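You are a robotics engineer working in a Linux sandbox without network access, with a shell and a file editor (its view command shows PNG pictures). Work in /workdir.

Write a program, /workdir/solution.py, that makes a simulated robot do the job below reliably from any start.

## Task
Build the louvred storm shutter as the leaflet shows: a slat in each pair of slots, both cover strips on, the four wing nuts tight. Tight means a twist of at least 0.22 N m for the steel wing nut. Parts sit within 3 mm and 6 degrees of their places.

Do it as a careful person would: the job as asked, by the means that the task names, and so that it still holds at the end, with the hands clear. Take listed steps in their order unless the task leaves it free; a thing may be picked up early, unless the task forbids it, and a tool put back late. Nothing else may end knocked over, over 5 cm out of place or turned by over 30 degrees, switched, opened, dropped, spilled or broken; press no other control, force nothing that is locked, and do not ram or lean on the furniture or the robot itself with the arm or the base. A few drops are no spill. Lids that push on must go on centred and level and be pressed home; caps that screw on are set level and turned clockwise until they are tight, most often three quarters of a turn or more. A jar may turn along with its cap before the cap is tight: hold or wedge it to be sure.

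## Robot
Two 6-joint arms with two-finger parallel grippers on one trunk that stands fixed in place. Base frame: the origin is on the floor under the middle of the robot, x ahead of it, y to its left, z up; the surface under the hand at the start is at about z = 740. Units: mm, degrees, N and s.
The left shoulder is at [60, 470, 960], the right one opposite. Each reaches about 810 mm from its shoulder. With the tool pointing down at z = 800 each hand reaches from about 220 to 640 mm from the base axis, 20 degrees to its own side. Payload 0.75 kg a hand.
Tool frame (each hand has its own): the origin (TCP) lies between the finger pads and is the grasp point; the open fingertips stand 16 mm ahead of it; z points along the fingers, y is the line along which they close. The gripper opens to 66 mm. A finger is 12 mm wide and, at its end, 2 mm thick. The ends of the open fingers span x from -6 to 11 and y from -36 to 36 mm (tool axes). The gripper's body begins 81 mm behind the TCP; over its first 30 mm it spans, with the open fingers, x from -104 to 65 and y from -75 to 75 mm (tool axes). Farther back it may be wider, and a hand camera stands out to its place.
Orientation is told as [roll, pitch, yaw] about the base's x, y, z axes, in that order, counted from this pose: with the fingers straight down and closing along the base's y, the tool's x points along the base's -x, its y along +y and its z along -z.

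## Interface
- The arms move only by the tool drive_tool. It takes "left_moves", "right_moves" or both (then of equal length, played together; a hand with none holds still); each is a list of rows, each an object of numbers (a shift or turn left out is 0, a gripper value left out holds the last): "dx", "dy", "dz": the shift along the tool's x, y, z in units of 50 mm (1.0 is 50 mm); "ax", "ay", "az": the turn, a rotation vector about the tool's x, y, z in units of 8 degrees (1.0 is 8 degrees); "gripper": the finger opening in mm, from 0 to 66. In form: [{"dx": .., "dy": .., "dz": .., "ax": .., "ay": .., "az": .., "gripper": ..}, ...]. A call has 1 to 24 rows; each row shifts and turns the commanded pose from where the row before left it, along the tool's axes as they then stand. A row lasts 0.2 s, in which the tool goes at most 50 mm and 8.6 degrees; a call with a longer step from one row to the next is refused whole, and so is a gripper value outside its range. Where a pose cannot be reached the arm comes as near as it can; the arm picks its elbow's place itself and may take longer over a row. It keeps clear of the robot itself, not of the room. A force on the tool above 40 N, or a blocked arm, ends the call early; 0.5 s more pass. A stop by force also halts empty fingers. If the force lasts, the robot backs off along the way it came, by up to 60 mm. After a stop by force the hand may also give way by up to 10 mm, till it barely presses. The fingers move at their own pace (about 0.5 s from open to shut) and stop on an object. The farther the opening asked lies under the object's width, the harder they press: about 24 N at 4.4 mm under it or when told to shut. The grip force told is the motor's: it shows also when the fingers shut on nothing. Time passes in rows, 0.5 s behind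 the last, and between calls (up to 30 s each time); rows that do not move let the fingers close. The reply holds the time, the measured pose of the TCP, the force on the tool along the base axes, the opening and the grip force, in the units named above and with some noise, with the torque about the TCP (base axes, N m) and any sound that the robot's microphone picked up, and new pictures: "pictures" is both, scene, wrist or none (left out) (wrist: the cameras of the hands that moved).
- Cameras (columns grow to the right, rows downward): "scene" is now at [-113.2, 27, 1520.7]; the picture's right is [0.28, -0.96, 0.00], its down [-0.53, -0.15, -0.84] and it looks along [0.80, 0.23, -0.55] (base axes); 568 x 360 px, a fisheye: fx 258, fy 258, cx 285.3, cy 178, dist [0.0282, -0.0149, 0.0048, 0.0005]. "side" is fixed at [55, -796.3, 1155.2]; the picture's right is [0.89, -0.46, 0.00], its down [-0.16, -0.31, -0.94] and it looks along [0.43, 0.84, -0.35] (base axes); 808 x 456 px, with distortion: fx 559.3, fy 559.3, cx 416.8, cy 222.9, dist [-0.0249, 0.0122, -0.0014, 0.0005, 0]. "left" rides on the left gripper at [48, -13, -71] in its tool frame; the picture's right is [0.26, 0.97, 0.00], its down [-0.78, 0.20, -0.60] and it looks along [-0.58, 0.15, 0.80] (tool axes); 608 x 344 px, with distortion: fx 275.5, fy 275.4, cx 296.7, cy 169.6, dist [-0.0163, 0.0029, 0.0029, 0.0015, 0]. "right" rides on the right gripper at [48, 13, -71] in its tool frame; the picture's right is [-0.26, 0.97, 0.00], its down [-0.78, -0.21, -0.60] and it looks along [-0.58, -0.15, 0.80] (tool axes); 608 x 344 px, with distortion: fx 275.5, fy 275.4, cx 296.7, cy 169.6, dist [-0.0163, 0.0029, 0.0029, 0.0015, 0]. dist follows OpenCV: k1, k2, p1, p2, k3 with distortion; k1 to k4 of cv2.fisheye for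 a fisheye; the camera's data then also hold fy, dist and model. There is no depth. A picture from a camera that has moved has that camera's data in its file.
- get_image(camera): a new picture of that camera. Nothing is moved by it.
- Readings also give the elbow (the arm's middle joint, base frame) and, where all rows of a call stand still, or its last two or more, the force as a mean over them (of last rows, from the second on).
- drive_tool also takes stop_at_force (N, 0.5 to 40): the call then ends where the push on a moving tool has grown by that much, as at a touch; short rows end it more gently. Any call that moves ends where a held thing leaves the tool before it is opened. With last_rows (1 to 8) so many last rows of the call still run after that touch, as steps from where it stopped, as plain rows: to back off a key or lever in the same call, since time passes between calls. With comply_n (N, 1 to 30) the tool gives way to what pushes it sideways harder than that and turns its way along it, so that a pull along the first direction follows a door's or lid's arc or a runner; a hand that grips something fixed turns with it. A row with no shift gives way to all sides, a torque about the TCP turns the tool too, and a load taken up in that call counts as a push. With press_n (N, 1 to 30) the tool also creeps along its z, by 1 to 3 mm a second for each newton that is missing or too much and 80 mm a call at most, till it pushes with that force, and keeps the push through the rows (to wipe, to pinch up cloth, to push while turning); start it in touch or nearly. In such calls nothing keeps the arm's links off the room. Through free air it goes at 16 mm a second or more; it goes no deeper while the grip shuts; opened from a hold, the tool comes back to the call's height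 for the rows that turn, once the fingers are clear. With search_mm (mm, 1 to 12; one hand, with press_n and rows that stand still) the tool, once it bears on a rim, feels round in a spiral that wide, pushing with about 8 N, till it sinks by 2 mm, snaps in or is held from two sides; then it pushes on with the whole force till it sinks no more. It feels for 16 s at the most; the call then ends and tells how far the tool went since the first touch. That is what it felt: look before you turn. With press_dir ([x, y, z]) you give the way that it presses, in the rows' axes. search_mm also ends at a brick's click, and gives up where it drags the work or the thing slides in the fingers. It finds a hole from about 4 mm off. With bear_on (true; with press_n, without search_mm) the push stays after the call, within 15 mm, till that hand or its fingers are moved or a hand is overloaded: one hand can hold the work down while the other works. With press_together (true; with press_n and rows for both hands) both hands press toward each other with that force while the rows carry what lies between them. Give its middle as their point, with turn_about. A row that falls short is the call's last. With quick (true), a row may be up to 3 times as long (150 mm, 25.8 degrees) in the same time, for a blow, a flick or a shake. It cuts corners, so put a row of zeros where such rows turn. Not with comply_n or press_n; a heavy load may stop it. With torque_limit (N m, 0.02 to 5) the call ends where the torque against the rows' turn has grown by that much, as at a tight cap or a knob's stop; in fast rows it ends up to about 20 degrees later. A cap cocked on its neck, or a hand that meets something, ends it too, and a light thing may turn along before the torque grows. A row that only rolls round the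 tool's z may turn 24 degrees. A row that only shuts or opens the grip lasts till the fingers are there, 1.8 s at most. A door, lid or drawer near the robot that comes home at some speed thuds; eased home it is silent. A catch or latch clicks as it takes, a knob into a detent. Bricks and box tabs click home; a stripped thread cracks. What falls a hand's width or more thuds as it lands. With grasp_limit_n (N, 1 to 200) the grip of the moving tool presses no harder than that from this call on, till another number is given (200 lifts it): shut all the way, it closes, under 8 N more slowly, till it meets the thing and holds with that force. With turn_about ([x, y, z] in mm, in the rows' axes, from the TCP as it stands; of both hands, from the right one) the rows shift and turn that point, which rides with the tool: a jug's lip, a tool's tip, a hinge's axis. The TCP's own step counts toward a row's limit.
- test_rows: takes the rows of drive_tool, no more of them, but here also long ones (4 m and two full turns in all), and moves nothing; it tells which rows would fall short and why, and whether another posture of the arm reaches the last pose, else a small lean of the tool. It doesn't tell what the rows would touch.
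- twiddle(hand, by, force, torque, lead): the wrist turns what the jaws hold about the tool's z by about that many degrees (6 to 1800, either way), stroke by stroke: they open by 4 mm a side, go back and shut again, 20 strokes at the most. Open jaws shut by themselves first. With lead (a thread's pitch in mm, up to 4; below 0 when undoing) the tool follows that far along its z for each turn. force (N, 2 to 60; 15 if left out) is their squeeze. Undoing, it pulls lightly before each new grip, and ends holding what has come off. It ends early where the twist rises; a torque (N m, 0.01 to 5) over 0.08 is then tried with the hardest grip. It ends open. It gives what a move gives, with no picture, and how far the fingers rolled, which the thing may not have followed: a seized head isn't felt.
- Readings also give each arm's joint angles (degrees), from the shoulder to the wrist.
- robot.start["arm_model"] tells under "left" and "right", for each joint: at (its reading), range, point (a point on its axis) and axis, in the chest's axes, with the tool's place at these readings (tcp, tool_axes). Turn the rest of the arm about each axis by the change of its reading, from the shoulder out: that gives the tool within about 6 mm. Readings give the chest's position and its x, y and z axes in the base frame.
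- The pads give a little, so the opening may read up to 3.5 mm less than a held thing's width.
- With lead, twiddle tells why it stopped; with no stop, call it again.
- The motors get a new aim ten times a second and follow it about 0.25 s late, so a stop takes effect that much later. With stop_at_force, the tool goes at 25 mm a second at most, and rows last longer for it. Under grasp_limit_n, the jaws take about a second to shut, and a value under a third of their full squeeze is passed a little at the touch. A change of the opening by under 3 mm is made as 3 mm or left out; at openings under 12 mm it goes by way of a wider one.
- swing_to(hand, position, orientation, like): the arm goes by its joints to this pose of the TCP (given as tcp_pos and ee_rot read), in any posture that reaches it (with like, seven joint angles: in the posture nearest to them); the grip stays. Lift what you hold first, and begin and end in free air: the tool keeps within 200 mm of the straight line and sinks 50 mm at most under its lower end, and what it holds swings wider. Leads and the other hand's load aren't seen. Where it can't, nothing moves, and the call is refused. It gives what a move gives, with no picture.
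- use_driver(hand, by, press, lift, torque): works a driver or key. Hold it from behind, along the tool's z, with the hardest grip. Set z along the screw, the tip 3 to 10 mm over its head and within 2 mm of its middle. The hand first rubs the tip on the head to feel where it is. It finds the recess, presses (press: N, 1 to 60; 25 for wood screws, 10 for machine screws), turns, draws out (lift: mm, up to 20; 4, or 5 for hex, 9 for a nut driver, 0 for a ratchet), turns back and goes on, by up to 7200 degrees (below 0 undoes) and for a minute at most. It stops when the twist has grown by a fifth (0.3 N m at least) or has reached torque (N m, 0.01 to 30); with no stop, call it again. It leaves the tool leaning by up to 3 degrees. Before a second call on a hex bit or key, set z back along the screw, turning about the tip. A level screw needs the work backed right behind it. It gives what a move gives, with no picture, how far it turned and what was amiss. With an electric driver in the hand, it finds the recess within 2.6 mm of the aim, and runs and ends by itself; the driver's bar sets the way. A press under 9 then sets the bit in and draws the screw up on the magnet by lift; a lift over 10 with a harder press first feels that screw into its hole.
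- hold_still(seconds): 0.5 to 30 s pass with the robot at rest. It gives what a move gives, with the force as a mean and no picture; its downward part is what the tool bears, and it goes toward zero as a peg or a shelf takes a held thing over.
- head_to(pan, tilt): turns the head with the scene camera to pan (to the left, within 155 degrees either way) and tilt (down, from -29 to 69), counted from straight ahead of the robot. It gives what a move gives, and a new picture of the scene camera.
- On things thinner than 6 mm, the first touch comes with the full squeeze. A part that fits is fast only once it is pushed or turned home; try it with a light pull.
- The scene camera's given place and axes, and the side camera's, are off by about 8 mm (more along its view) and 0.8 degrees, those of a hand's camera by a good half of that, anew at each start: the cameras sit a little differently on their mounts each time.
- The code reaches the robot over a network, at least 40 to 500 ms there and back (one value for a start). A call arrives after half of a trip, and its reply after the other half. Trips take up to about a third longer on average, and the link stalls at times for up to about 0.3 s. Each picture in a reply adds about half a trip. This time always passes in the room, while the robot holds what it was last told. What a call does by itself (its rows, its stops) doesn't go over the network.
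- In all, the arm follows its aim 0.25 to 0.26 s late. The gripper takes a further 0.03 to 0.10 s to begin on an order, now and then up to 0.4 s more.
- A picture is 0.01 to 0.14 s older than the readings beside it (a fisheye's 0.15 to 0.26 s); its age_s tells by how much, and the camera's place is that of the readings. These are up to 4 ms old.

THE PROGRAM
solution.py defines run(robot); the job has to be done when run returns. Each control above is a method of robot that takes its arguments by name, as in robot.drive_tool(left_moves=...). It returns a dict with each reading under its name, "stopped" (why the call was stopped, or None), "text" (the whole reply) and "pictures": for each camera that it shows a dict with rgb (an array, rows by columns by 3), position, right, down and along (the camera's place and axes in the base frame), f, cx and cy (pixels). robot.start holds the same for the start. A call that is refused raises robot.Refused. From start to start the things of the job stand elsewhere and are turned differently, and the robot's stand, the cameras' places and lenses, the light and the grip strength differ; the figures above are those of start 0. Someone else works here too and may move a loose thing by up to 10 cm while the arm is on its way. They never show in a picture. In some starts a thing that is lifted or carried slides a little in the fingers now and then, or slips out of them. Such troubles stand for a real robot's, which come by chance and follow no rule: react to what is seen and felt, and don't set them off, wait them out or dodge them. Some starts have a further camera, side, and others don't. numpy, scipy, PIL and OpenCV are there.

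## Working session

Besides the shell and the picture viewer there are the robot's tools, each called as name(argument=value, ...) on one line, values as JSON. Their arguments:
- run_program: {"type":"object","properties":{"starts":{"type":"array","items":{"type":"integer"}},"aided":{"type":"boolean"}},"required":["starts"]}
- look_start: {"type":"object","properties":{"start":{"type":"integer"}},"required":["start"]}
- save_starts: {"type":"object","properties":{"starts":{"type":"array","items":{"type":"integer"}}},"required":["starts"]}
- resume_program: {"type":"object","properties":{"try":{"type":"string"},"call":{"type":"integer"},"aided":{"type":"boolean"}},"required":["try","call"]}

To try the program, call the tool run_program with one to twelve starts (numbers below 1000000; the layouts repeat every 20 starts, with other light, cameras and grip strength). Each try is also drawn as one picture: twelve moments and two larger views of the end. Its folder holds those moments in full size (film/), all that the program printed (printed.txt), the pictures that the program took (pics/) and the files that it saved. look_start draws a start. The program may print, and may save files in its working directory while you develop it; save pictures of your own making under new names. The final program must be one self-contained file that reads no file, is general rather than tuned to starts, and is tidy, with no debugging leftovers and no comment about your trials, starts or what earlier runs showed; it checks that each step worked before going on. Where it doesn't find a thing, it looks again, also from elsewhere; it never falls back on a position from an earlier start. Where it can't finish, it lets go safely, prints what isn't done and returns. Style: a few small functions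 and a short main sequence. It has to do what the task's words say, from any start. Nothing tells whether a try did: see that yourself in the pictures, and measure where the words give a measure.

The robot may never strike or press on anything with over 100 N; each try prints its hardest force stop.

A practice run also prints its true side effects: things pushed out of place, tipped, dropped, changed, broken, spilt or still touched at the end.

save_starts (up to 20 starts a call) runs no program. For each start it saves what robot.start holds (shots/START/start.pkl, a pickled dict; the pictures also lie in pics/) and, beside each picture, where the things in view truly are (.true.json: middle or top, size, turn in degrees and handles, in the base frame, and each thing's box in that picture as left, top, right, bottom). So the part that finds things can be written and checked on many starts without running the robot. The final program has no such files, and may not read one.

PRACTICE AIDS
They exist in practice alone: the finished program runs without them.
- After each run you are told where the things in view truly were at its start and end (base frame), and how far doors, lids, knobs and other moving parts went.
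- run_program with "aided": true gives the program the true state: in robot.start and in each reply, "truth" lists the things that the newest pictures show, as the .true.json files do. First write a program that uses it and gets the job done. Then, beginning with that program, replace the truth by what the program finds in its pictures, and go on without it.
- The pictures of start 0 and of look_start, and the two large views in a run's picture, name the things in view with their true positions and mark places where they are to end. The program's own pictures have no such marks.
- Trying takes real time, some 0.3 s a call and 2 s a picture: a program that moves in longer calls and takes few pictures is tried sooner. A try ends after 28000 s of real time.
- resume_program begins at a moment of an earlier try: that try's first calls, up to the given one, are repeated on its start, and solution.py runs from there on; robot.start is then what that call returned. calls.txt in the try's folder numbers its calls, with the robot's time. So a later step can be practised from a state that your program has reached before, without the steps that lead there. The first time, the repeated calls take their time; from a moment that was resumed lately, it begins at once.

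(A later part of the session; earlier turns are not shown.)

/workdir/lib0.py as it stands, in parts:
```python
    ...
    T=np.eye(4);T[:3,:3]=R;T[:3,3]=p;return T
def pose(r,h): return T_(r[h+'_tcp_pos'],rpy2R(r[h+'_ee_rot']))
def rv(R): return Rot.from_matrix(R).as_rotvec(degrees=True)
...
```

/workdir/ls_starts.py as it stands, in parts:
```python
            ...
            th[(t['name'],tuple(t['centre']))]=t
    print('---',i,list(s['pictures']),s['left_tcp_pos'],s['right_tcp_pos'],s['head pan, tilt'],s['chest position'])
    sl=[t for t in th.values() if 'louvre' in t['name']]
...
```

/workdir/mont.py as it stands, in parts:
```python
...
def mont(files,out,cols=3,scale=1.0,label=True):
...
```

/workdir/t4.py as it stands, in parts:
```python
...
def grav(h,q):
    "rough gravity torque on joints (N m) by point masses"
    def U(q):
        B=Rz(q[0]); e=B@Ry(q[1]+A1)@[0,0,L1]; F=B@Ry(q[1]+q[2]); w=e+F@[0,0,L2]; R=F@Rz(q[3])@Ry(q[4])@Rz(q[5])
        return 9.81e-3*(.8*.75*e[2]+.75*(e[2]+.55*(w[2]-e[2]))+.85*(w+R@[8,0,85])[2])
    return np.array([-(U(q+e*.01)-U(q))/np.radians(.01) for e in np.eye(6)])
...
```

```bash
cd /workdir; python3 -c "
from lib0 import *
log=pickle.load(open('runs/006_start4/log.pkl','rb'))
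np.set_printoptions(suppress=True,linewidth=200,precision=2)
for m in range(3):
  L=[l for l in log if l[1]==m]
  E=np.array([[np.linalg.norm(r[2][:3,3]-l[2][:3,3]) for r in l[4]] for l in L])
  print(m,'pos rms',np.sqrt((E**2).mean(0)),'min',E.min(1))
  Q=np.array([[r[1]-l[3] for r in l[4]] for l in L]); print('  joint rms last4',np.sqrt((Q[:,-4:]**2).mean((0,1))))
  if m: print('  repeat', np.array([np.std([r[1]-r[0] for r in l[4][1:]],axis=0) for l in L]).mean(0))
l=[l for l in log if l[1]==0][1]
for r in l[4]: print(r[0]-l[3],r[1]-l[3])
l=[l for l in log if l[1]==1][1]
for r in l[4]: print(r[0]-l[3],r[1]-l[3])
"
```

```text
0 pos rms [6.34 1.89 1.96 1.63 1.43 1.06 1.18 1.41 1.13] min [0.56 0.47 0.81 0.52 0.85 0.29 0.52 0.26 0.94 0.29 0.52 0.89]
  joint rms last4 [0.06 0.11 0.14 0.16 0.24 0.15]
1 pos rms [5.45 8.85 2.48 1.32 1.75 1.54 1.79 1.34 1.08] min [0.84 1.17 0.83 0.23 0.51 0.6  1.01 0.58 0.41 0.42 0.4  0.82]
  joint rms last4 [0.1  0.26 0.4  0.18 0.25 0.24]
  repeat [0.1  0.2  0.27 0.12 0.2  0.19]
2 pos rms [6.08 5.21 3.64 2.37 2.57 2.09 1.91 2.58 1.7 ] min [0.85 1.54 0.83 0.74 2.32 1.08 1.35 1.24 0.63 1.12 0.69 0.66]
  joint rms last4 [0.14 0.21 0.3  0.21 0.19 0.27]
  repeat [0.1  0.15 0.19 0.13 0.15 0.18]
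[0. 0. 0. 0. 0. 0.] [-0.09 -0.61  0.91  0.11 -0.46  0.53]
[ 0.09  0.61 -0.91 -0.15  0.46 -0.53] [-0.11  0.17 -0.29  0.29  0.2  -0.21]
[ 0.19 -0.61 -0.11 -0.41 -0.08  0.21] [-0.11  0.26 -0.17  0.18 -0.4  -0.13]
[ 0.29 -0.71  0.01 -0.53  0.6  -0.22] [-0.08  0.17 -0.17 -0.03  0.45 -0.04]
[ 0.39 -0.81  0.11 -0.39 -0.12 -0.12] [-0.03  0.07 -0.07 -0.17 -0.05  0.  ]
[-0.16 -0.91 -0.24 -0.21  0.07 -0.09] [-0.    0.13 -0.17  0.05  0.11 -0.19]
[-0.14 -1.01  0.13 -0.35  0.23  0.21] [-0.02 -0.2   0.26  0.05 -0.21 -0.19]
[-0.16  0.34 -0.65 -0.35  0.32  0.31] [-0.06 -0.15  0.16  0.11 -0.06 -0.26]
[ 0.09  0.44 -0.75 -0.29  0.1   0.41] [-0.05 -0.02 -0.08  0.03 -0.04 -0.03]
[0. 0. 0. 0. 0. 0.] [ 0.07  0.78  0.29  0.85 -0.04  0.09]
[0. 0. 0. 0. 0. 0.] [-0.39  0.8   0.13  0.83 -0.13 -0.88]
[ 0.31 -0.64 -0.1  -0.67  0.1   0.7 ] [-0.14  0.27 -0.25  0.36 -0.06 -0.13]
[ 0.43 -0.86  0.1  -0.95  0.15  0.8 ] [-0.1   0.13 -0.   -0.02 -0.05 -0.17]
[ 0.51 -0.96  0.1  -0.93  0.2   0.93] [ 0.31 -0.03  0.09 -0.16 -0.05  0.59]
[ 0.26 -0.93  0.03 -0.81  0.24  0.47] [-0.2  -0.06 -0.05 -0.18  0.18 -0.25]
[ 0.42 -0.89  0.07 -0.66  0.1   0.66] [ 0.02  0.29 -0.15  0.31  0.2  -0.41]
[ 0.41 -1.12  0.19 -0.91 -0.07  0.99] [-0.07 -0.01  0.   -0.13 -0.3   0.22]
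[ 0.46 -1.11  0.19 -0.81  0.18  0.81] [-0.01  0.13 -0.18 -0.04 -0.08 -0.16]
```

```bash
cd /workdir; export OMP_NUM_THREADS=1 OPENBLAS_NUM_THREADS=1; cat > t7.py <<'E'
from t4 import *
def jac(h,q):
    T=fk(h,q); return np.stack([np.r_[(fk(h,q+e*.01)-T)[:3,3]/1000,np.radians(rv(fk(h,q+e*.01)[:3,:3]@T[:3,:3].T))]/np.radians(.01) for e in np.eye(6)],1)
log=pickle.load(open('runs/004_start4/log.pkl','rb'))
for h in('right','left'):
  L=[l for l in log if l[1]==h and l[0][0]=='j']
  tau=np.array([jac(h,ik(h,l[2])).T@np.r_[l[3][h+'_contact_force'],l[3][h+'_moment']] for l in L]); e=np.array([ik(h,pose(l[3],h))-ik(h,l[2]) for l in L])
  print(h,[ (np.polyfit(e[:,j],tau[:,j],1).round(2).tolist(),np.corrcoef(e[:,j],tau[:,j])[0,1].round(2).item()) for j in range(6)], tau.std(0))
for run in('005_start4','005_start0'):
  for h in('right','left'):
    L=[d for d in D if d[0]==run and d[1]==h]
    Qc=np.array([ik(h,d[5]) for d in L]); Qr=np.array([ik(h,pose(d[4],h)) for d in L]); e=Qr-Qc
    tau=np.array([jac(h,q).T@np.r_[d[4][h+'_mean force'],d[4][h+'_moment']] for d,q in zip(L,Qr)])
    G=np.array([grav(h,q) for q in Qc])
    for j in range(6):
        A=np.c_[np.ones(len(e)),tau[:,j],G[:,j]] if j in(1,2,3,4) else np.c_[np.ones(len(e)),tau[:,j]]
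        x=np.linalg.lstsq(A,e[:,j],rcond=None)[0]; print(run,h,j,np.round(x,3),'res',round((e[:,j]-A@x).std(),2),'tau sd',tau[:,j].std().round(2))
E
python3 t7.py
```

```text
right [([0.34, 0.04], 0.21), ([0.31, 0.04], 0.36), ([0.73, -0.22], 0.34), ([0.07, -0.08], 0.12), ([0.42, 0.12], 0.49), ([0.05, 0.03], 0.34)] [0.2  0.24 0.39 0.09 0.21 0.03]
left [([-0.0, -0.06], -0.0), ([0.39, -0.01], 0.44), ([0.94, 0.02], 0.35), ([0.12, 0.0], 0.19), ([0.3, -0.0], 0.34), ([0.01, 0.0], 0.06)] [0.21 0.26 0.41 0.1  0.21 0.03]
005_start4 right 0 [-0.03  0.13] res 0.26 tau sd 0.24
005_start4 right 1 [ 0.3   0.53 -0.01] res 0.64 tau sd 0.27
005_start4 right 2 [-0.15  0.28  0.01] res 0.59 tau sd 0.73
005_start4 right 3 [ 0.2   1.27 -0.54] res 0.37 tau sd 0.09
005_start4 right 4 [0.17 0.08 0.08] res 0.31 tau sd 0.54
005_start4 right 5 [-0.26  2.71] res 0.42 tau sd 0.04
005_start4 left 0 [-0.03  0.28] res 0.3 tau sd 0.22
005_start4 left 1 [-0.08  1.23  0.06] res 0.53 tau sd 0.25
005_start4 left 2 [-0.49  0.29  0.05] res 0.54 tau sd 0.58
005_start4 left 3 [ 0.3   0.03 -0.06] res 0.31 tau sd 0.08
005_start4 left 4 [0.28 0.2  0.38] res 0.36 tau sd 0.43
005_start4 left 5 [-0.    7.29] res 0.41 tau sd 0.03
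005_start0 right 0 [-0.03  0.14] res 0.21 tau sd 0.32
005_start0 right 1 [-0.13  0.77  0.01] res 0.65 tau sd 0.31
005_start0 right 2 [ 0.6   0.4  -0.09] res 0.48 tau sd 0.65
005_start0 right 3 [ 0.21  0.41 -0.76] res 0.31 tau sd 0.08
005_start0 right 4 [ 0.07 -0.04  0.05] res 0.26 tau sd 0.55
005_start0 right 5 [-0.2   5.66] res 0.42 tau sd 0.04
005_start0 left 0 [-0.14  0.25] res 0.22 tau sd 0.25
005_start0 left 1 [ 0.81  1.23 -0.06] res 0.46 tau sd 0.27
005_start0 left 2 [-0.15  0.3   0.07] res 0.34 tau sd 0.63
005_start0 left 3 [ 0.54  0.02 -0.12] res 0.3 tau sd 0.09
005_start0 left 4 [0.14 0.07 0.34] res 0.25 tau sd 0.44
005_start0 left 5 [-0.28  3.8 ] res 0.43 tau sd 0.03
```

```bash
cd /workdir; mkdir -p src; cat > src/a_base.py <<'E'
import cv2
import numpy as np
from numpy.linalg import inv, norm
from scipy.optimize import least_squares


class Failed(Exception):
    """A step did not work."""


# ---------------------------------------------------------------- geometry

X, Y, Z = np.eye(3)


def shift(x=0.0, y=0.0, z=0.0):
    pose = np.eye(4)
    pose[:3, 3] = x, y, z
    return pose


def turn(vector):
    """The pose that turns by a rotation vector, in degrees."""
    pose = np.eye(4)
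    pose[:3, :3] = cv2.Rodrigues(np.radians(np.asarray(vector, float)))[0]
    return pose


def twist(six):
    return shift(*six[:3]) @ turn(six[3:])


def untwist(pose):
    """The shift and the rotation vector of a pose."""
    r = pose[:3, :3]
    sine = np.array([r[2, 1] - r[1, 2], r[0, 2] - r[2, 0], r[1, 0] - r[0, 1]]) / 2
    angle = np.arctan2(norm(sine), (np.trace(r) - 1) / 2)
    vector = sine / np.sinc(angle / np.pi) if angle < 3 else cv2.Rodrigues(r.copy())[0].ravel()
    return np.r_[pose[:3, 3], np.degrees(vector)]


def apply(pose, points):
    return np.asarray(points, float) @ pose[:3, :3].T + pose[:3, 3]


def between(a, b, part):
    return a @ twist(untwist(inv(a) @ b) * part)


def unit(vectors):
    return vectors / (norm(vectors, axis=-1, keepdims=True) + 1e-9)


def heading(vector):
    return np.degrees(np.arctan2(vector[1], vector[0]))


def wrap(angle, period=360):
    return (angle + period / 2) % period - period / 2


def grid(low, high, step):
    axes = [np.linspace(a, b, int(np.ceil((b - a) / step)) + 1) for a, b in zip(low, high)]
    return np.stack(np.meshgrid(*axes, indexing="ij"), -1).reshape(-1, len(axes))


DOWN = turn(180 * Y)
E
cat > src/c_vision.py <<'E'


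# ---------------------------------------------------------------- pictures


class View:
    """A picture, with the pose of its camera in the world."""

    def __init__(self, picture, pose):
        self.lens, self.pose = picture, pose
        self.rgb = cv2.GaussianBlur(picture["rgb"].astype(np.float32), (0, 0), 0.7)
        self.height, self.width = self.rgb.shape[:2]
        soft = cv2.GaussianBlur(self.rgb, (0, 0), 1.2)
        most, least = soft.max(2), soft.min(2)
        black = ((most < 85) & (most - least < 0.3 * most + 2)).astype(np.uint8)
        block = np.ones((5, 5))
        self.covered = cv2.dilate(cv2.morphologyEx(black, cv2.MORPH_OPEN, block), block)

    def project(self, points):
        """Pixels of world points; what lies far out of view lands outside the picture."""
        p, lens, k = apply(inv(self.pose), points), self.lens, self.lens["dist"]
        x, y = (p[..., i] / np.maximum(p[..., 2], 1e-3) for i in (0, 1))
        r2 = x * x + y * y + 1e-12
        if lens["model"] == "fisheye":
            t = np.arctan(np.sqrt(r2))
            gain = t * (1 + k[0] * t**2 + k[1] * t**4 + k[2] * t**6 + k[3] * t**8) / np.sqrt(r2)
            u, v = x * gain, y * gain
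        else:
            near = r2 < 4
            r2 = np.minimum(r2, 4)
            gain = 1 + k[0] * r2 + k[1] * r2**2 + k[4] * r2**3
            u = x * gain + near * (2 * k[2] * x * y + k[3] * (r2 + 2 * x * x))
            v = y * gain + near * (2 * k[3] * x * y + k[2] * (r2 + 2 * y * y))
        return np.stack([u * lens["f"] + lens["cx"], v * lens["fy"] + lens["cy"]], -1).clip(-5e3, 5e3)

    def inside(self, pixels, margin=3):
        return np.all((pixels > margin) & (pixels < np.array([self.width, self.height]) - 1 - margin), -1)

    def from_above(self, image, low, high, z, step):
        """The image laid on the level plane z: rows run along x, columns along y."""
        x, y = np.meshgrid(np.arange(low[0], high[0], step), np.arange(low[1], high[1], step), indexing="ij")
        pixels = self.project(np.stack([x, y, np.full(x.shape, z)], -1))
        return sample(image, pixels) * self.inside(pixels, 0)


def sample(image, pixels):
    u, v = pixels[..., 0].astype(np.float32), pixels[..., 1].astype(np.float32)
    return cv2.remap(image, u, v, cv2.INTER_LINEAR, borderMode=cv2.BORDER_REPLICATE)


def told_pose(picture):
    """The camera's pose in the base frame, as the picture tells it."""
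    u, _, vt = np.linalg.svd(np.c_[picture["right"], picture["down"], picture["along"]])
    pose = shift(*picture["position"])
    pose[:3, :3] = u @ vt
    return pose


def hidden(eye, points, boxes):
    """Which points a box (low corner, high corner) hides from the eye."""
    ray = points - eye + 1e-9
    result = np.zeros(len(points), bool)
    for low, high in boxes:
        a, b = (np.add(low, 0.3) - eye) / ray, (np.add(high, -0.3) - eye) / ray
        enter, leave = np.minimum(a, b).max(1), np.maximum(a, b).min(1)
        result |= (enter < leave) & (enter < 1) & (leave > 0)
    return result


class Model:
    """A part as points on its edges, each with the edge's direction and the normals of its two faces."""

    def __init__(self, edges, boxes, colour, step=4):
        rows = []
        for a, b, *normals in np.array(edges, float):
            length = norm(b - a)
            count = max(1, round(length / step))
            trim = min(2.0, 0.3 * length) / length
            parts = np.linspace(trim, 1 - trim, count) if count > 1 else [0.5]
            rows += [[a + (b - a) * t, (b - a) / length, *unit(np.array(normals))] for t in parts]
        self.points, self.along, self.first, self.second = np.moveaxis(np.array(rows), 1, 0)
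        self.boxes, self.colour = boxes, np.array(colour, np.float32)

    def visible(self, view, pose, screens=()):
        """The edge points in view, with the direction on the part that leads into their brighter face."""
        eye = apply(inv(pose), view.pose[:3, 3])
        sight = unit(eye - self.points)
        facing = np.array([(sight * n).sum(1) for n in (self.first, self.second)])
        world = apply(pose, self.points)
        seen = (facing.max(0) > 0.1) & view.inside(view.project(world)) & ~hidden(eye, self.points, self.boxes)
        for screen_pose, boxes in screens:
            seen &= ~hidden(apply(inv(screen_pose), view.pose[:3, 3]), apply(inv(screen_pose), world), boxes)
        light = np.where(facing > 0.03, [self.first @ pose[2, :3], self.second @ pose[2, :3]], -9)
        seen &= abs(light[0] - light[1]) > 0.3
        first_wins = (light[0] > light[1])[:, None]
        own, other = np.where(first_wins, self.first, self.second), np.where(first_wins, self.second, self.first)
        return seen, own * (own * other).sum(1, keepdims=True) - other

    def match(self, view, pose, reach, screens=()):
        """Edges found within reach pixels: model points, pixels, normals, weights, and how many were sought."""
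        seen, inward = self.visible(view, pose, screens)
        points = self.points[seen]
        if not len(points):
            return points, np.zeros((0, 2)), np.zeros((0, 2)), np.zeros(0), 0
        pixels = view.project(apply(pose, points))
        along = unit(view.project(apply(pose, points + 0.3 * self.along[seen])) - pixels)
        normal = along[:, ::-1] * [-1, 1]
        normal *= np.sign(((view.project(apply(pose, points + 0.3 * inward[seen])) - pixels) * normal).sum(1))[:, None]
        steps = np.arange(-reach - 1, reach + 1.01, 0.5)
        line = pixels[:, None] + steps[:, None] * normal[:, None]
        profile = sum(sample(view.rgb, line + k * along[:, None]) for k in (-1, 0, 1)) / 3
        slope, steps = profile[:, 2:] - profile[:, :-2], steps[1:-1]
        strength = np.minimum(norm(slope, axis=2), 6 * slope @ self.colour).clip(0)
        covered = sample(view.covered, line)[:, 1:-1] > 0
        peak = (strength >= np.roll(strength, 1, 1)) & (strength > np.roll(strength, -1, 1)) & (strength > 3) & ~covered
        peak[:, [0, -1]] = False
        score = np.sqrt(strength) * peak * np.exp(-0.5 * (steps / reach) ** 2)
        row, best = np.arange(len(points)), score.argmax(1).clip(1, len(steps) - 2)
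        a, b, c = (strength[row, best + k] for k in (-1, 0, 1))
        offset = steps[best] + 0.5 * np.clip(0.5 * (a - c) / np.minimum(a - 2 * b + c, -1e-6), -0.5, 0.5)
        sought = ~covered[:, len(steps) // 2]
        good = sought & (score[row, best] > 0)
        return points[good], (pixels + offset[:, None] * normal)[good], normal[good], np.minimum(b / 12, 1)[good], sought.sum()

    def fit(self, views, pose, spread, reaches=(12, 8, 5, 3, 2.5), screens=()):
        """The pose that lays the edges on the pictures; spread is how far each of its six freedoms may be off."""
        start, prior = pose, 1 / np.square(np.asarray(spread, float) + 1e-4)
        for reach in reaches:
            matches = [self.match(view, pose, reach, screens) for view in views]
            weight = np.concatenate([m[3] for m in matches])

            def misfit(at):
                return np.concatenate([((v.project(apply(at, m[0])) - m[1]) * m[2]).sum(1) for v, m in zip(views, matches)])

            for _ in range(3):
                error = misfit(pose)
                slopes = np.stack([(misfit(pose @ twist(0.01 * e)) - error) / 0.01 for e in np.eye(6)], 1)
                weighted = slopes.T * weight / (1 + (4 * error / reach) ** 2) ** 2
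                information = weighted @ slopes
                pull = weighted @ error + prior * untwist(inv(start) @ pose)
                pose = pose @ twist(-np.linalg.solve(information + np.diag(prior), pull))
        hits = int((abs(misfit(pose)) < 1).sum())
        return Fit(pose, hits, hits / max(sum(m[4] for m in matches), 20), information)

    def outline(self, view, pose, scale):
        """The part's shape in a picture shrunk by scale."""
        mask = np.zeros((round(view.height * scale), round(view.width * scale)), np.uint8)
        for low, high in self.boxes:
            points = apply(pose, grid(low, high, 20))
            local = apply(inv(view.pose), points)
            points = points[(local[:, 2] > 10) & (abs(local[:, :2]).max(1) < 2 * local[:, 2])]
            if len(points) > 2:
                corners = np.round(((view.project(points) + 0.5) * scale - 0.5) * 16).astype(np.int32)
                cv2.fillConvexPoly(mask, cv2.convexHull(corners), 1, cv2.LINE_8, 4)
        return mask.astype(np.float32)


class Fit:
    """A fitted pose, the number and share of edge points that bear it out, and how firmly they fix it."""

    def __init__(self, pose, hits, share, information):
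        self.pose, self.hits, self.share, self.information = pose, hits, share, information
E
cat > src/b_parts.py <<'E'


# ---------------------------------------------------------------- the parts
# The world's origin lies on the table under the middle of the shutter frame: x ahead, y to the left, z up.

TABLE = 740
FRAME_TOP = 43.3
FRAME_BARS = [((90, -184, 0), (126, 184, FRAME_TOP)), ((-126, -184, 0), (-90, 184, FRAME_TOP)),
              ((-126, 158, 0), (126, 184, FRAME_TOP)), ((-126, -184, 0), (126, -158, FRAME_TOP))]
SLOTS = [126 - 36 * i for i in range(8)]
TEAL, WHITE, YELLOW = (-1, 0.6, 0.4), (0.3, 0.3, 0.4), (0.5, 0.5, -1)


def frame_edges():
    top, edges = FRAME_TOP, []
    for s in (1, -1):
        edges += [((126 * s, -184, top), (126 * s, 184, top), Z, s * X), ((-126, 184 * s, top), (126, 184 * s, top), Z, s * Y),
                  ((126 * s, -140, 0), (126 * s, 140, 0), -Z, s * X), ((-80, 184 * s, 0), (80, 184 * s, 0), -Z, s * Y),
                  ((-90, 158.1 * s, top), (90, 158.1 * s, top), Z, -s * Y), ((-90, 158.1 * s, 0), (90, 158.1 * s, 0), -Z, -s * Y),
                  ((90 * s, -158, 0), (90 * s, 158, 0), -Z, -s * X)]
        tooth = 158
        for y in SLOTS:
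            left, right = y - 12.7, y - 25.6
            edges += [((90 * s, tooth, top), (90 * s, left, top), Z, -s * X),
                      ((100.2 * s, left, top), (100.2 * s, right, top), Z, -s * X),
                      ((90 * s, left, top), (100.2 * s, left, top), Z, -Y)]
            tooth = right
    return edges
E
cat > src/d_arm.py <<'E'


# ---------------------------------------------------------------- the arms

UPPER_ARM, UPPER_ARM_SET, FOREARM, HAND = 305.85, 11.22, 300.05, 199.7
LOWEST, HIGHEST = np.array([-120, -60, 26, -150, 16, -170]), np.array([120, 67, 165, 150, 121, 170])
FRICTION = np.array([0.22, 0.55, 0.3, 0.15, 0.2, 0.3])


def forward(q):
    """The tool's pose, seen from the shoulder, at six joint angles."""
    elbow = turn(q[0] * Z) @ turn((q[1] + UPPER_ARM_SET) * Y) @ shift(z=UPPER_ARM)
    wrist = elbow @ turn((q[2] - UPPER_ARM_SET) * Y) @ shift(z=FOREARM)
    return wrist @ turn(q[3] * Z) @ turn(q[4] * Y) @ turn(q[5] * Z) @ shift(z=HAND)


def inverse(pose):
    """The joint angles, elbow up, for a pose seen from the shoulder; the arm stretches where it is too short."""
    wrist = pose[:3, 3] - HAND * pose[:3, 2]
    d = norm(wrist)
    slope = np.degrees(np.arccos(wrist[2] / d))
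    upper = slope - np.degrees(np.arccos(min(1, (UPPER_ARM**2 + d * d - FOREARM**2) / (2 * UPPER_ARM * d))))
    fore = slope + np.degrees(np.arccos(min(1, (FOREARM**2 + d * d - UPPER_ARM**2) / (2 * FOREARM * d))))
    r = (turn(heading(wrist) * Z) @ turn(fore * Y)).T @ pose
    return np.array([heading(wrist), upper - UPPER_ARM_SET, fore - upper + UPPER_ARM_SET,
                     heading(r[:2, 2]), np.degrees(np.arccos(np.clip(r[2, 2], -1, 1))), heading((-r[2, 0], r[2, 1]))])


def sag(q):
    """How far the arm's weight bends each joint from its command."""
    upper, fore = np.sin(np.radians([q[1] + UPPER_ARM_SET, q[1] + q[2]]))
    return np.array([0, 1.2 * upper + 0.7 * fore, 0, 0, 0, 0])


class Arm:
    """One arm, commanded by joint angles. Its true pose is the reading corrected by base, zero and mount."""

    def __init__(self, robot, name):
        self.robot, self.name = robot, name
        self.side = 1 if name == "left" else -1
        self.shoulder = shift(60, 470 * self.side, 960)
        self.base, self.zero = self.shoulder, np.zeros(6)
        self.read(robot.start)
        self.mount = inv(self.shoulder @ forward(self.q)) @ told_pose(robot.start["pictures"][name])
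        self.command, self.bias = self.q, sag(self.q)

    def read(self, reply):
        self.reply = reply
        roll, pitch, yaw = reply[self.name + "_ee_rot"]
        told = shift(*reply[self.name + "_tcp_pos"]) @ turn(yaw * Z) @ turn(pitch * Y) @ turn(roll * X) @ DOWN
        self.q = inverse(inv(self.shoulder) @ told)
        self.opening, self.grip_force = reply[self.name + "_opening"], reply[self.name + "_grip_force"]
        self.force = np.array(reply[self.name + "_contact_force"])

    def pose_at(self, q):
        return self.base @ forward(q + self.zero)

    def joints_for(self, pose):
        return inverse(inv(self.base) @ pose) - self.zero

    @property
    def pose(self):
        return self.pose_at(self.q)

    def slack(self, pose):
        """The degrees left to the nearest joint limit at this pose; below zero it is out of reach."""
        q = self.joints_for(pose)
        return min((q - LOWEST).min(), (HIGHEST - q).min())

    def send(self, commands, gripper=None, **options):
        """Plays joint commands, one to a row."""
        poses = [forward(c) for c in [self.command, *commands]]
        steps = [untwist(inv(a) @ b) / np.repeat([50, 8], 3) for a, b in zip(poses, poses[1:])]
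        rows = [dict(zip(("dx", "dy", "dz", "ax", "ay", "az"), step.tolist())) for step in steps]
        if gripper is not None:
            rows[0]["gripper"] = float(gripper)
        for i in range(0, len(rows), 24):
            self.read(self.robot.drive_tool(**{self.name + "_moves": rows[i:i + 24]}, **options))
            if self.reply["stopped"]:
                self.command = self.q - sag(self.q) + self.bias
                return False
        self.command = commands[-1]
        return True

    def follow(self, path, lead=0.0, **options):
        """Runs through joint angles, each commanded ahead by the sag and the friction that it will meet."""
        commands, before = [], self.q
        for q in path:
            commands.append(q - sag(q) + self.bias + FRICTION * np.tanh((q - before) / 0.05) + lead)
            before = q
        rows, last = [], self.command
        for command in commands:
            count = 1
            while True:
                part = [last + (command - last) * (i + 1) / count for i in range(count)]
                steps = np.array([untwist(inv(forward(a)) @ forward(b)) for a, b in zip([last, *part], part)])
                if norm(steps[:, :3], axis=1).max() < 48 and norm(steps[:, 3:], axis=1).max() < 8.4:
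                    break
                count += 1
            rows, last = rows + part, command
        return self.send(rows, **options)

    def swing(self, pose, **options):
        """Goes to a pose by the joints."""
        return self.follow([self.joints_for(pose)], **options)

    def line(self, pose, step=20, **options):
        """Goes straight to a pose, by step mm a row."""
        start = self.pose
        gap = untwist(inv(start) @ pose)
        count = int(max(norm(gap[:3]) / step, norm(gap[3:]) / 8)) + 1
        return self.follow([self.joints_for(between(start, pose, (i + 1) / count)) for i in range(count)], **options)

    def miss(self, pose, points):
        return norm(apply(self.pose, points) - apply(pose, points), axis=1).max()

    def settle(self, pose, tolerance, points=((0, 0, 12),), tries=14):
        """Nudges each joint across its friction until these points of the tool are within tolerance."""
        target, boost = self.joints_for(pose), np.zeros(6)
        for _ in range(tries):
            if self.miss(pose, points) < tolerance:
                return True
            before, error = self.q, target - self.q
            way, active = np.sign(error), abs(error) > [0.06, 0.06, 0.1, 0.15, 0.15, 0.15]
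            self.send([np.where(active, target + (FRICTION + boost) * way, before) - sag(target) + self.bias])
            moved = active & ((self.q - before) * way > 0.1)
            self.bias = self.bias + 0.7 * moved * (self.command - self.q + sag(target) - FRICTION * way - self.bias)
            boost = np.where(active & ~moved, boost + 0.1, 0)
        return self.miss(pose, points) < tolerance

    def grip(self, opening, **options):
        self.send([self.command] * 2, gripper=opening, **options)
        return self.opening

    def look(self):
        picture = self.robot.get_image(camera=self.name)["pictures"][self.name]
        return View(picture, self.pose @ self.mount)

    def park(self, **options):
        self.follow([np.array([50 * self.side, -25, 105, 0, 95, 0.0])], **options)
E
cat > src/e_calib.py <<'E'


# ---------------------------------------------------------------- calibration on the frame

FRAME = Model(frame_edges(), FRAME_BARS, TEAL)
FREE = (50, 50, 50, 10, 10, 10)


def is_teal(rgb):
    return (rgb @ np.float32(TEAL) > 0.25 * rgb[..., 1] + 2).astype(np.float32)


def best_rectangle(image, template, angles):
    """The score, middle (row, column) and angle at which the template best covers the image."""
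    size = int(np.hypot(*template.shape)) | 1
    best = (-np.inf, None, None)
    for angle in angles:
        matrix = cv2.getRotationMatrix2D(((template.shape[1] - 1) / 2, (template.shape[0] - 1) / 2), float(angle), 1)
        matrix[:, 2] += (size - np.array(template.shape[::-1])) / 2
        cover = cv2.filter2D(image, -1, cv2.warpAffine(template, matrix, (size, size)), borderType=cv2.BORDER_CONSTANT)
        _, score, _, place = cv2.minMaxLoc(cover)
        if score > best[0]:
            best = (score, np.array(place[::-1]), angle)
    return best[0] / template.clip(0).sum(), best[1], best[2]


def find_frame(robot):
    """The frame's pose in the base frame, by the head camera."""
    for pan, tilt in ((0, 52), (20, 60), (-20, 42)):
        picture = robot.head_to(pan=pan, tilt=tilt)["pictures"]["scene"]
        view = View(picture, told_pose(picture))
        low, step = np.array([100, -600]), 4
        teal = view.from_above(is_teal(view.rgb), low, (900, 600), TABLE + 30, step)
        ring = np.ones((252 // step, 368 // step), np.float32)
        ring[12:-12, 10:-10] = -0.3
        score, middle, yaw = best_rectangle(teal, ring, range(-40, 41, 2))
        if score > 0.5:
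            rough = shift(*(low + step * middle), TABLE) @ turn(yaw * Z)
            return FRAME.fit([view], rough, (20, 20, 0, 0, 0, 3), (4, 3, 2, 2)).pose
    raise Failed("the frame is not to be seen")


def frame_in(view):
    """The frame's fit in a hand camera's picture whose pose may be several degrees off."""
    small = cv2.resize(view.rgb, None, fx=0.25, fy=0.25, interpolation=cv2.INTER_AREA)
    free = cv2.resize(view.covered, small.shape[1::-1], interpolation=cv2.INTER_NEAREST) == 0
    teal, best = np.pad((2 * is_teal(small) - 1) * free, 12), (-np.inf, None)
    for roll in (-6, -3, 0, 3, 6):
        rolled = view.pose @ turn(roll * Z) @ inv(view.pose)
        _, score, _, place = cv2.minMaxLoc(cv2.matchTemplate(teal, FRAME.outline(view, rolled, 0.25), cv2.TM_CCORR))
        if score > best[0]:
            pan, tilt = np.degrees((np.array(place) - 12) * 3.6 / view.lens["f"])
            best = (score, view.pose @ turn((-tilt, pan, 0)) @ inv(view.pose) @ rolled)
    return FRAME.fit([view], best[1], FREE, (14, 10, 7, 5, 3, 2.5, 2.5))


def calibration_postures(arm, count):
    """Postures, as unlike each other as can be, in which the hand's camera has a good view of the frame."""
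    random, found = np.random.default_rng(0), []
    lens = View(arm.robot.start["pictures"][arm.name], None)
    while len(found) < 120:
        roll, pitch, yaw = random.uniform((-50, -35, -130), (50, 40, 130))
        pose = shift(*random.uniform((-260, -300, 130), (20, 300, 270))) @ turn(yaw * Z) @ turn(pitch * Y) @ turn(roll * X) @ DOWN
        lens.pose = pose @ arm.mount
        if arm.slack(pose) > 6 and lens.pose[2, 3] > 170 and (pose - arm.base)[0, 3] > 190:
            pixels = lens.project(FRAME.points[::8])
            if (lens.inside(pixels) & (sample(lens.covered, pixels[None])[0] == 0)).mean() > 0.5:
                found.append(arm.joints_for(pose))
    found = np.array(found)
    scaled, chosen = found / found.std(0), [0]
    while len(chosen) < count:
        chosen.append(norm(scaled[:, None] - scaled[chosen], axis=2).min(1).argmax())
    rest, order = [found[i] for i in chosen], [arm.q]
    while rest:
        order.append(rest.pop(int(np.argmin([abs(q - order[-1]).max() for q in rest]))))
    return order[1:]


def solve_calibration(arm, sightings, base, mount):
    """Fits the arm's base, joint zeros and camera mount to sightings (joints, view, fit); returns their misfits."""
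    spread = np.repeat([20, 2, 3, 4, 0.5], [3, 3, 6, 3, 3])
    floor = np.diag(np.repeat([0.3, 0.05], 3) ** 2)
    cameras = [inv(fit.pose) @ view.pose for _, view, fit in sightings]
    weights = []
    for camera, (_, _, fit) in zip(cameras, sightings):
        carry = np.stack([untwist(inv(camera) @ twist(1e-3 * e) @ camera) * 1e3 for e in np.eye(6)], 1)
        doubt = carry @ inv(fit.information + 1e-4 * np.eye(6)) @ carry.T
        weights.append(np.linalg.cholesky(inv(doubt + floor)).T)

    def misfit(x):
        arm.base, arm.zero, arm.mount = base @ twist(x[:6]), x[6:12], mount @ twist(x[12:])
        errors = [w @ untwist(inv(arm.pose_at(s[0]) @ arm.mount) @ camera) for s, camera, w in zip(sightings, cameras, weights)]
        return np.concatenate([*errors, x / spread])

    solution = least_squares(misfit, np.zeros(18), loss="soft_l1", x_scale=spread, ftol=1e-4)
    return norm(misfit(solution.x)[:-18].reshape(-1, 6), axis=1)


def calibrate(arm):
    """Finds where the hand truly is, from views of the frame in many postures."""
    base, mount, shots = arm.base, arm.mount, []
    for q in calibration_postures(arm, 16):
        arm.travel(arm.pose_at(q))
        arm.rest()
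        shots.append((arm.q, arm.look()))
    sightings = [(q, view, frame_in(view)) for q, view in shots]
    for _ in range(2):
        good = [s for s in sightings if s[2].share > 0.6 and s[2].hits > 100]
        if len(good) < 6:
            raise Failed(f"the {arm.name} hand's camera does not find the frame")
        misfits = solve_calibration(arm, good, base, mount)
        for q, view in shots:
            view.pose = arm.pose_at(q) @ arm.mount
        sightings = [(q, view, FRAME.fit([view], np.eye(4), FREE, (4, 2.5, 2))) for q, view in shots]
    note("calib", arm.name, len(good), misfits, arm.zero, untwist(inv(base) @ arm.base), untwist(inv(mount) @ arm.mount))
    if np.median(misfits) > 4:
        raise Failed(f"the {arm.name} arm's views of the frame do not agree")
E
cat > dev.py <<'E'
"""Development helpers: joins the source parts, logs, checkpoints."""
import glob, pickle, sys, os, types, numpy as np
np.set_printoptions(suppress=True, linewidth=170, precision=2)
LOG=[None]; CALLS=[0]
def note(*a):
    s=' '.join(str(np.round(x,2)) if isinstance(x,(float,np.ndarray,np.floating)) else str(x) for x in a)
    if LOG[0]: LOG[0].write(f'[{CALLS[0]}] {s}\n'); LOG[0].flush()
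    else: print(s)
def load():
    m=types.ModuleType('core'); m.note=note; sys.modules['core']=m
    for f in sorted(glob.glob('/workdir/src/*.py')): exec(compile(open(f).read(),f,'exec'),m.__dict__)
    return m
class Spy:
    def __init__(s,robot,calls=0):
        s._r=robot; s.start=robot.start; s.Refused=robot.Refused; CALLS[0]=calls; LOG[0]=open('log.txt','w'); s.last=robot.start
    def __getattr__(s,n):
        def f(**k):
            CALLS[0]+=1; r=getattr(s._r,n)(**k)
            if 'left_tcp_pos' in r: s.last=r
            if r.get('stopped'): note('STOP',n,r['stopped'])
            if 'sound' in r or 'heard' in r: note('SOUND',r.get('sound'),r.get('heard'))
            return r
        return f
    def __getstate__(s): return {}
    def __setstate__(s,d): pass
def save(name,obj):
    pickle.dump((CALLS[0],obj),open(name+'.pkl','wb')); note('checkpoint',name,CALLS[0])
def restore(path): return pickle.load(open(path,'rb'))
E
cat >> src/d_arm.py <<'E'

    def rest(self):
        self.read(self.robot.hold_still(seconds=0.5))

    def travel(self, pose):
        self.swing(pose)
E
cat > solution.py <<'E'
import sys; sys.path.insert(0,'/workdir')
import dev; from dev import note
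c=dev.load(); from core import *
def aim(arm,eye,at,roll=0):
    z=unit(np.subtract(at,eye)); x=unit(np.cross(Z,z)); P=shift(*eye); P[:3,:3]=np.c_[x,np.cross(z,x),z]
    return P@turn(roll*Z)@turn(-17*X)@inv(arm.mount)
def run(robot):
    robot=dev.Spy(robot)
    L,R=Arm(robot,'left'),Arm(robot,'right')
    for a in(L,R): a.park(gripper=66)
    F=find_frame(robot); note('frame',untwist(F))
    for a in(L,R):
        a.base=inv(F)@a.shoulder
        calibrate(a); a.park()
    dev.save('calib',(F,L,R))
    shots=[]
    R.swing(shift(-30,-200,200)@DOWN)
    for yaw in(0,90,180-20,-90):
        R.swing(shift(-30,-200,200)@turn((yaw if yaw<100 else 45)*Z)@DOWN if yaw!=160 else shift(-30,-200,200)@turn(-110*Z)@DOWN)
        T=aim(L,(-30,40,290),(-30,-200,270)); note(L.slack(T),L.joints_for(T))
        L.swing(T)
        for g in(66,7):
            R.grip(g); R.rest(); L.rest(); shots.append((R.pose,R.opening,L.look(),R.look()))
    pickle=__import__('pickle'); pickle.dump(shots,open('shots.pkl','wb'))
E
python3 - <<'E'
import sys; sys.path.insert(0,'/workdir')
import dev,pickle,time,types
c=dev.load(); from core import *
import solution
r=types.SimpleNamespace(start=pickle.load(open('shots/4/start.pkl','rb')))
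L=Arm(r,'left'); L.base=shift(-390,-50,-740)@L.shoulder
t=time.time(); print(np.array(calibration_postures(L,16)),time.time()-t)
T=solution.aim(L,(-30,40,290),(-30,-200,270)); print(L.slack(T),L.joints_for(T),T[:3,3])
for i in range(20):
    s=pickle.load(open(f'shots/{i}/start.pkl','rb')); r=types.SimpleNamespace(head_to=lambda **k:s)
    try: print(i,untwist(find_frame(r))[[0,1,5]],end='; ')
    except Failed as e: print(i,e)
E
```

```text
[[ -45.99   20.01  103.49  -48.89   44.28  -32.98]
 [ -52.87  -17.    129.61  -11.95   34.68  -12.98]
 [ -59.99    2.26  105.35   36.33   83.51   32.4 ]
 [ -31.47   17.37   87.22   -9.58  101.44   79.68]
 [ -42.72   42.03   51.77   -1.15  105.46   59.  ]
 [  -9.37   19.18  115.58  -36.27   86.66   32.97]
 [ -39.49   -1.3   123.78  -29.81   45.86   76.49]
 [  -7.94  -19.64  143.35  -40.16   43.8   102.71]
 [ -77.77   38.03   62.42   49.71   80.78  138.07]
 [ -64.78   20.47  108.56   76.29   26.82  117.41]
 [ -39.54  -25.04  142.16   65.59   32.34   53.33]
 [ -59.12    0.99  133.62   62.53   23.84  -25.16]
 [ -62.79   50.24   44.27  -14.69   94.11  -97.74]
 [ -74.29   50.01   50.03   23.91   55.91 -162.13]
 [ -69.19    4.15  112.36   20.4    31.61 -125.76]
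 [ -15.73   -2.35  146.86  -84.97   46.94   10.78]] 0.21242451667785645
26.956764606725734 [-43.41  14.22  96.81 -76.43  42.96 110.12] [-31.21 -44.72 306.28]
0 [499.68 114.61  -0.35]; 1 [449.3   96.99  -0.04]; 2 [536.07 -37.36   0.27]; 3 [420.84  66.14   0.74]; 4 [405.47  42.72  -0.73]; 5 [453.62 -40.51  -0.84]; 6 [484.76 -99.32   0.36]; 7 [ 473.15 -115.57   -0.08]; 8 [438.99 -52.14  -1.42]; 9 [495.59 106.27  -0.39]; 10 [498.09  51.86   0.54]; 11 [504.55 -39.74   0.05]; 12 [438.69   0.53  -0.95]; 13 [435.85 -56.1   -0.2 ]; 14 [521.71  43.78   0.32]; 15 [388.4  -36.42   0.63]; 16 [399.07 -48.22  -0.15]; 17 [381.35 101.53  -0.53]; 18 [381.05 -44.75   0.67]; 19 [546.86  64.51  -0.6 ]; 
```

run_program(starts=[4])

```text
start 4: the program ran to its end; ended at 201 s after 153 calls; force stops 0; side effects: none; picture: runs/007_start4/film.png
truly, at the start (base frame, mm): white louvre slat middle [364.0, 506.0, 772.0], turned -80.0 degrees; white louvre slat middle [368.0, 479.0, 772.0], turned -80.0 degrees; white louvre slat middle [373.0, 452.0, 772.0], turned -80.0 degrees; white louvre slat middle [378.0, 426.0, 772.0], turned -80.0 degrees; white louvre slat middle [383.0, 399.0, 772.0], turned -80.0 degrees; white louvre slat middle [388.0, 373.0, 772.0], turned -80.0 degrees; white louvre slat middle [393.0, 346.0, 772.0], turned -80.0 degrees; white louvre slat middle [397.0, 320.0, 772.0], turned -80.0 degrees; yellow cover strip middle [393.0, -199.0, 746.0], turned -5.0 degrees; yellow cover strip middle [474.0, -282.0, 746.0], turned 3.0 degrees; steel wing nut middle [509.0, -443.0, 750.0], turned -49.0 degrees; steel wing nut middle [475.0, -368.0, 750.0], turned 113.0 degrees; steel wing nut middle [227.0, -375.0, 750.0], turned -100.0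 degrees; steel wing nut middle [223.0, -282.0, 750.0], turned -170.0 degrees; teal shutter frame middle [390.0, 50.0, 772.0], turned -90.0 degrees; wooden slat holder middle [381.0, 413.0, 751.0], turned -80.0 degrees
truly, at the end (base frame, mm): white louvre slat middle [364.0, 506.0, 772.0], turned -80.0 degrees; white louvre slat middle [368.0, 479.0, 772.0], turned -80.0 degrees; white louvre slat middle [373.0, 452.0, 772.0], turned -80.0 degrees; white louvre slat middle [378.0, 426.0, 772.0], turned -80.0 degrees; white louvre slat middle [383.0, 399.0, 772.0], turned -80.0 degrees; white louvre slat middle [388.0, 373.0, 772.0], turned -80.0 degrees; white louvre slat middle [393.0, 346.0, 772.0], turned -80.0 degrees; white louvre slat middle [397.0, 320.0, 772.0], turned -80.0 degrees; yellow cover strip middle [393.0, -199.0, 746.0], turned -5.0 degrees; yellow cover strip middle [474.0, -282.0, 746.0], turned 3.0 degrees; steel wing nut middle [509.0, -443.0, 750.0], turned -49.0 degrees; steel wing nut middle [475.0, -368.0, 750.0], turned 113.0 degrees; steel wing nut middle [227.0, -375.0, 750.0], turned -100.0 degrees; steel wing nut middle [223.0, -282.0, 750.0], turned -170.0 degrees; teal shutter frame middle [390.0, 50.0, 772.0], turned -90.0 degrees; leaflet middle [694.0, 100.0, 873.0], turned -84.0 degrees
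```

```bash
cd /workdir; export OMP_NUM_THREADS=1 OPENBLAS_NUM_THREADS=1; cat runs/007_start4/log.txt; cat > t8.py <<'E'
import dev,pickle; c=dev.load(); from core import *; from mont import mont
shots=pickle.load(open('runs/007_start4/shots.pkl','rb')); ims=[]
for T,op,v,own in shots[:6]:
    im=cv2.resize((255*(v.lens['rgb'][...,::-1]/255.)**.5).astype(np.uint8),None,fx=1.5,fy=1.5)
    eye=apply(inv(T),v.pose[:3,3]); ax=np.argmax(abs(eye[:2])); print(eye,op)
    for z in range(-160,21,20):
        for u in range(-100,101,20):
            p=[u,0,z] if ax==1 else [0,u,z]
            cv2.circle(im,tuple(((v.project(apply(T,p))+.5)*1.5).astype(int)),3 if u==0 and z==0 else 1,(0,0,255) if u<=0 else (0,255,0),-1)
    ims.append(im)
mont(ims,'v/a.png',2)
E
python3 t8.py
```

```text
[3] frame [405.25  40.07 740.     0.    -0.    -0.45]
[52] calib left 16 [0.75 2.17 1.27 1.02 1.77 2.45 1.68 1.95 2.52 1.28 1.41 2.   1.12 0.79 1.62 2.14] [ 0.17 -0.09  0.36 -2.22  1.15 -0.38] [23.93 -4.88 -0.08 -0.26 -0.05  0.07] [ 0.8   4.71  2.42 -0.2   0.01 -0.02]
[102] calib right 16 [1.77 1.54 2.85 1.23 1.72 4.54 0.95 1.04 1.66 0.87 0.44 3.13 1.17 1.45 1.34 1.99] [-0.91  0.07 -0.47  3.13  0.18  0.78] [  9.4  -10.99  -1.41   0.29   0.03  -0.4 ] [-0.3  -0.54  1.43 -0.71 -0.07 -0.02]
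[103] checkpoint calib 103
[105] 24.75 [-44.9   14.26  97.82 -75.03  40.75 111.6 ]
[118] 24.75 [-44.9   14.26  97.82 -75.03  40.75 111.6 ]
[130] 24.75 [-44.9   14.26  97.82 -75.03  40.75 111.6 ]
[142] 24.75 [-44.9   14.26  97.82 -75.03  40.75 111.6 ]
[ -1.15 239.89 -90.09] 66.0
[ -0.18 239.56 -89.91] 7.0
[-237.71    0.46  -83.79] 65.6
[-238.26    0.24  -84.32] 6.0
[225.89 -81.37 -88.78] 65.6
[226.07 -81.17 -89.49] 8.0
```

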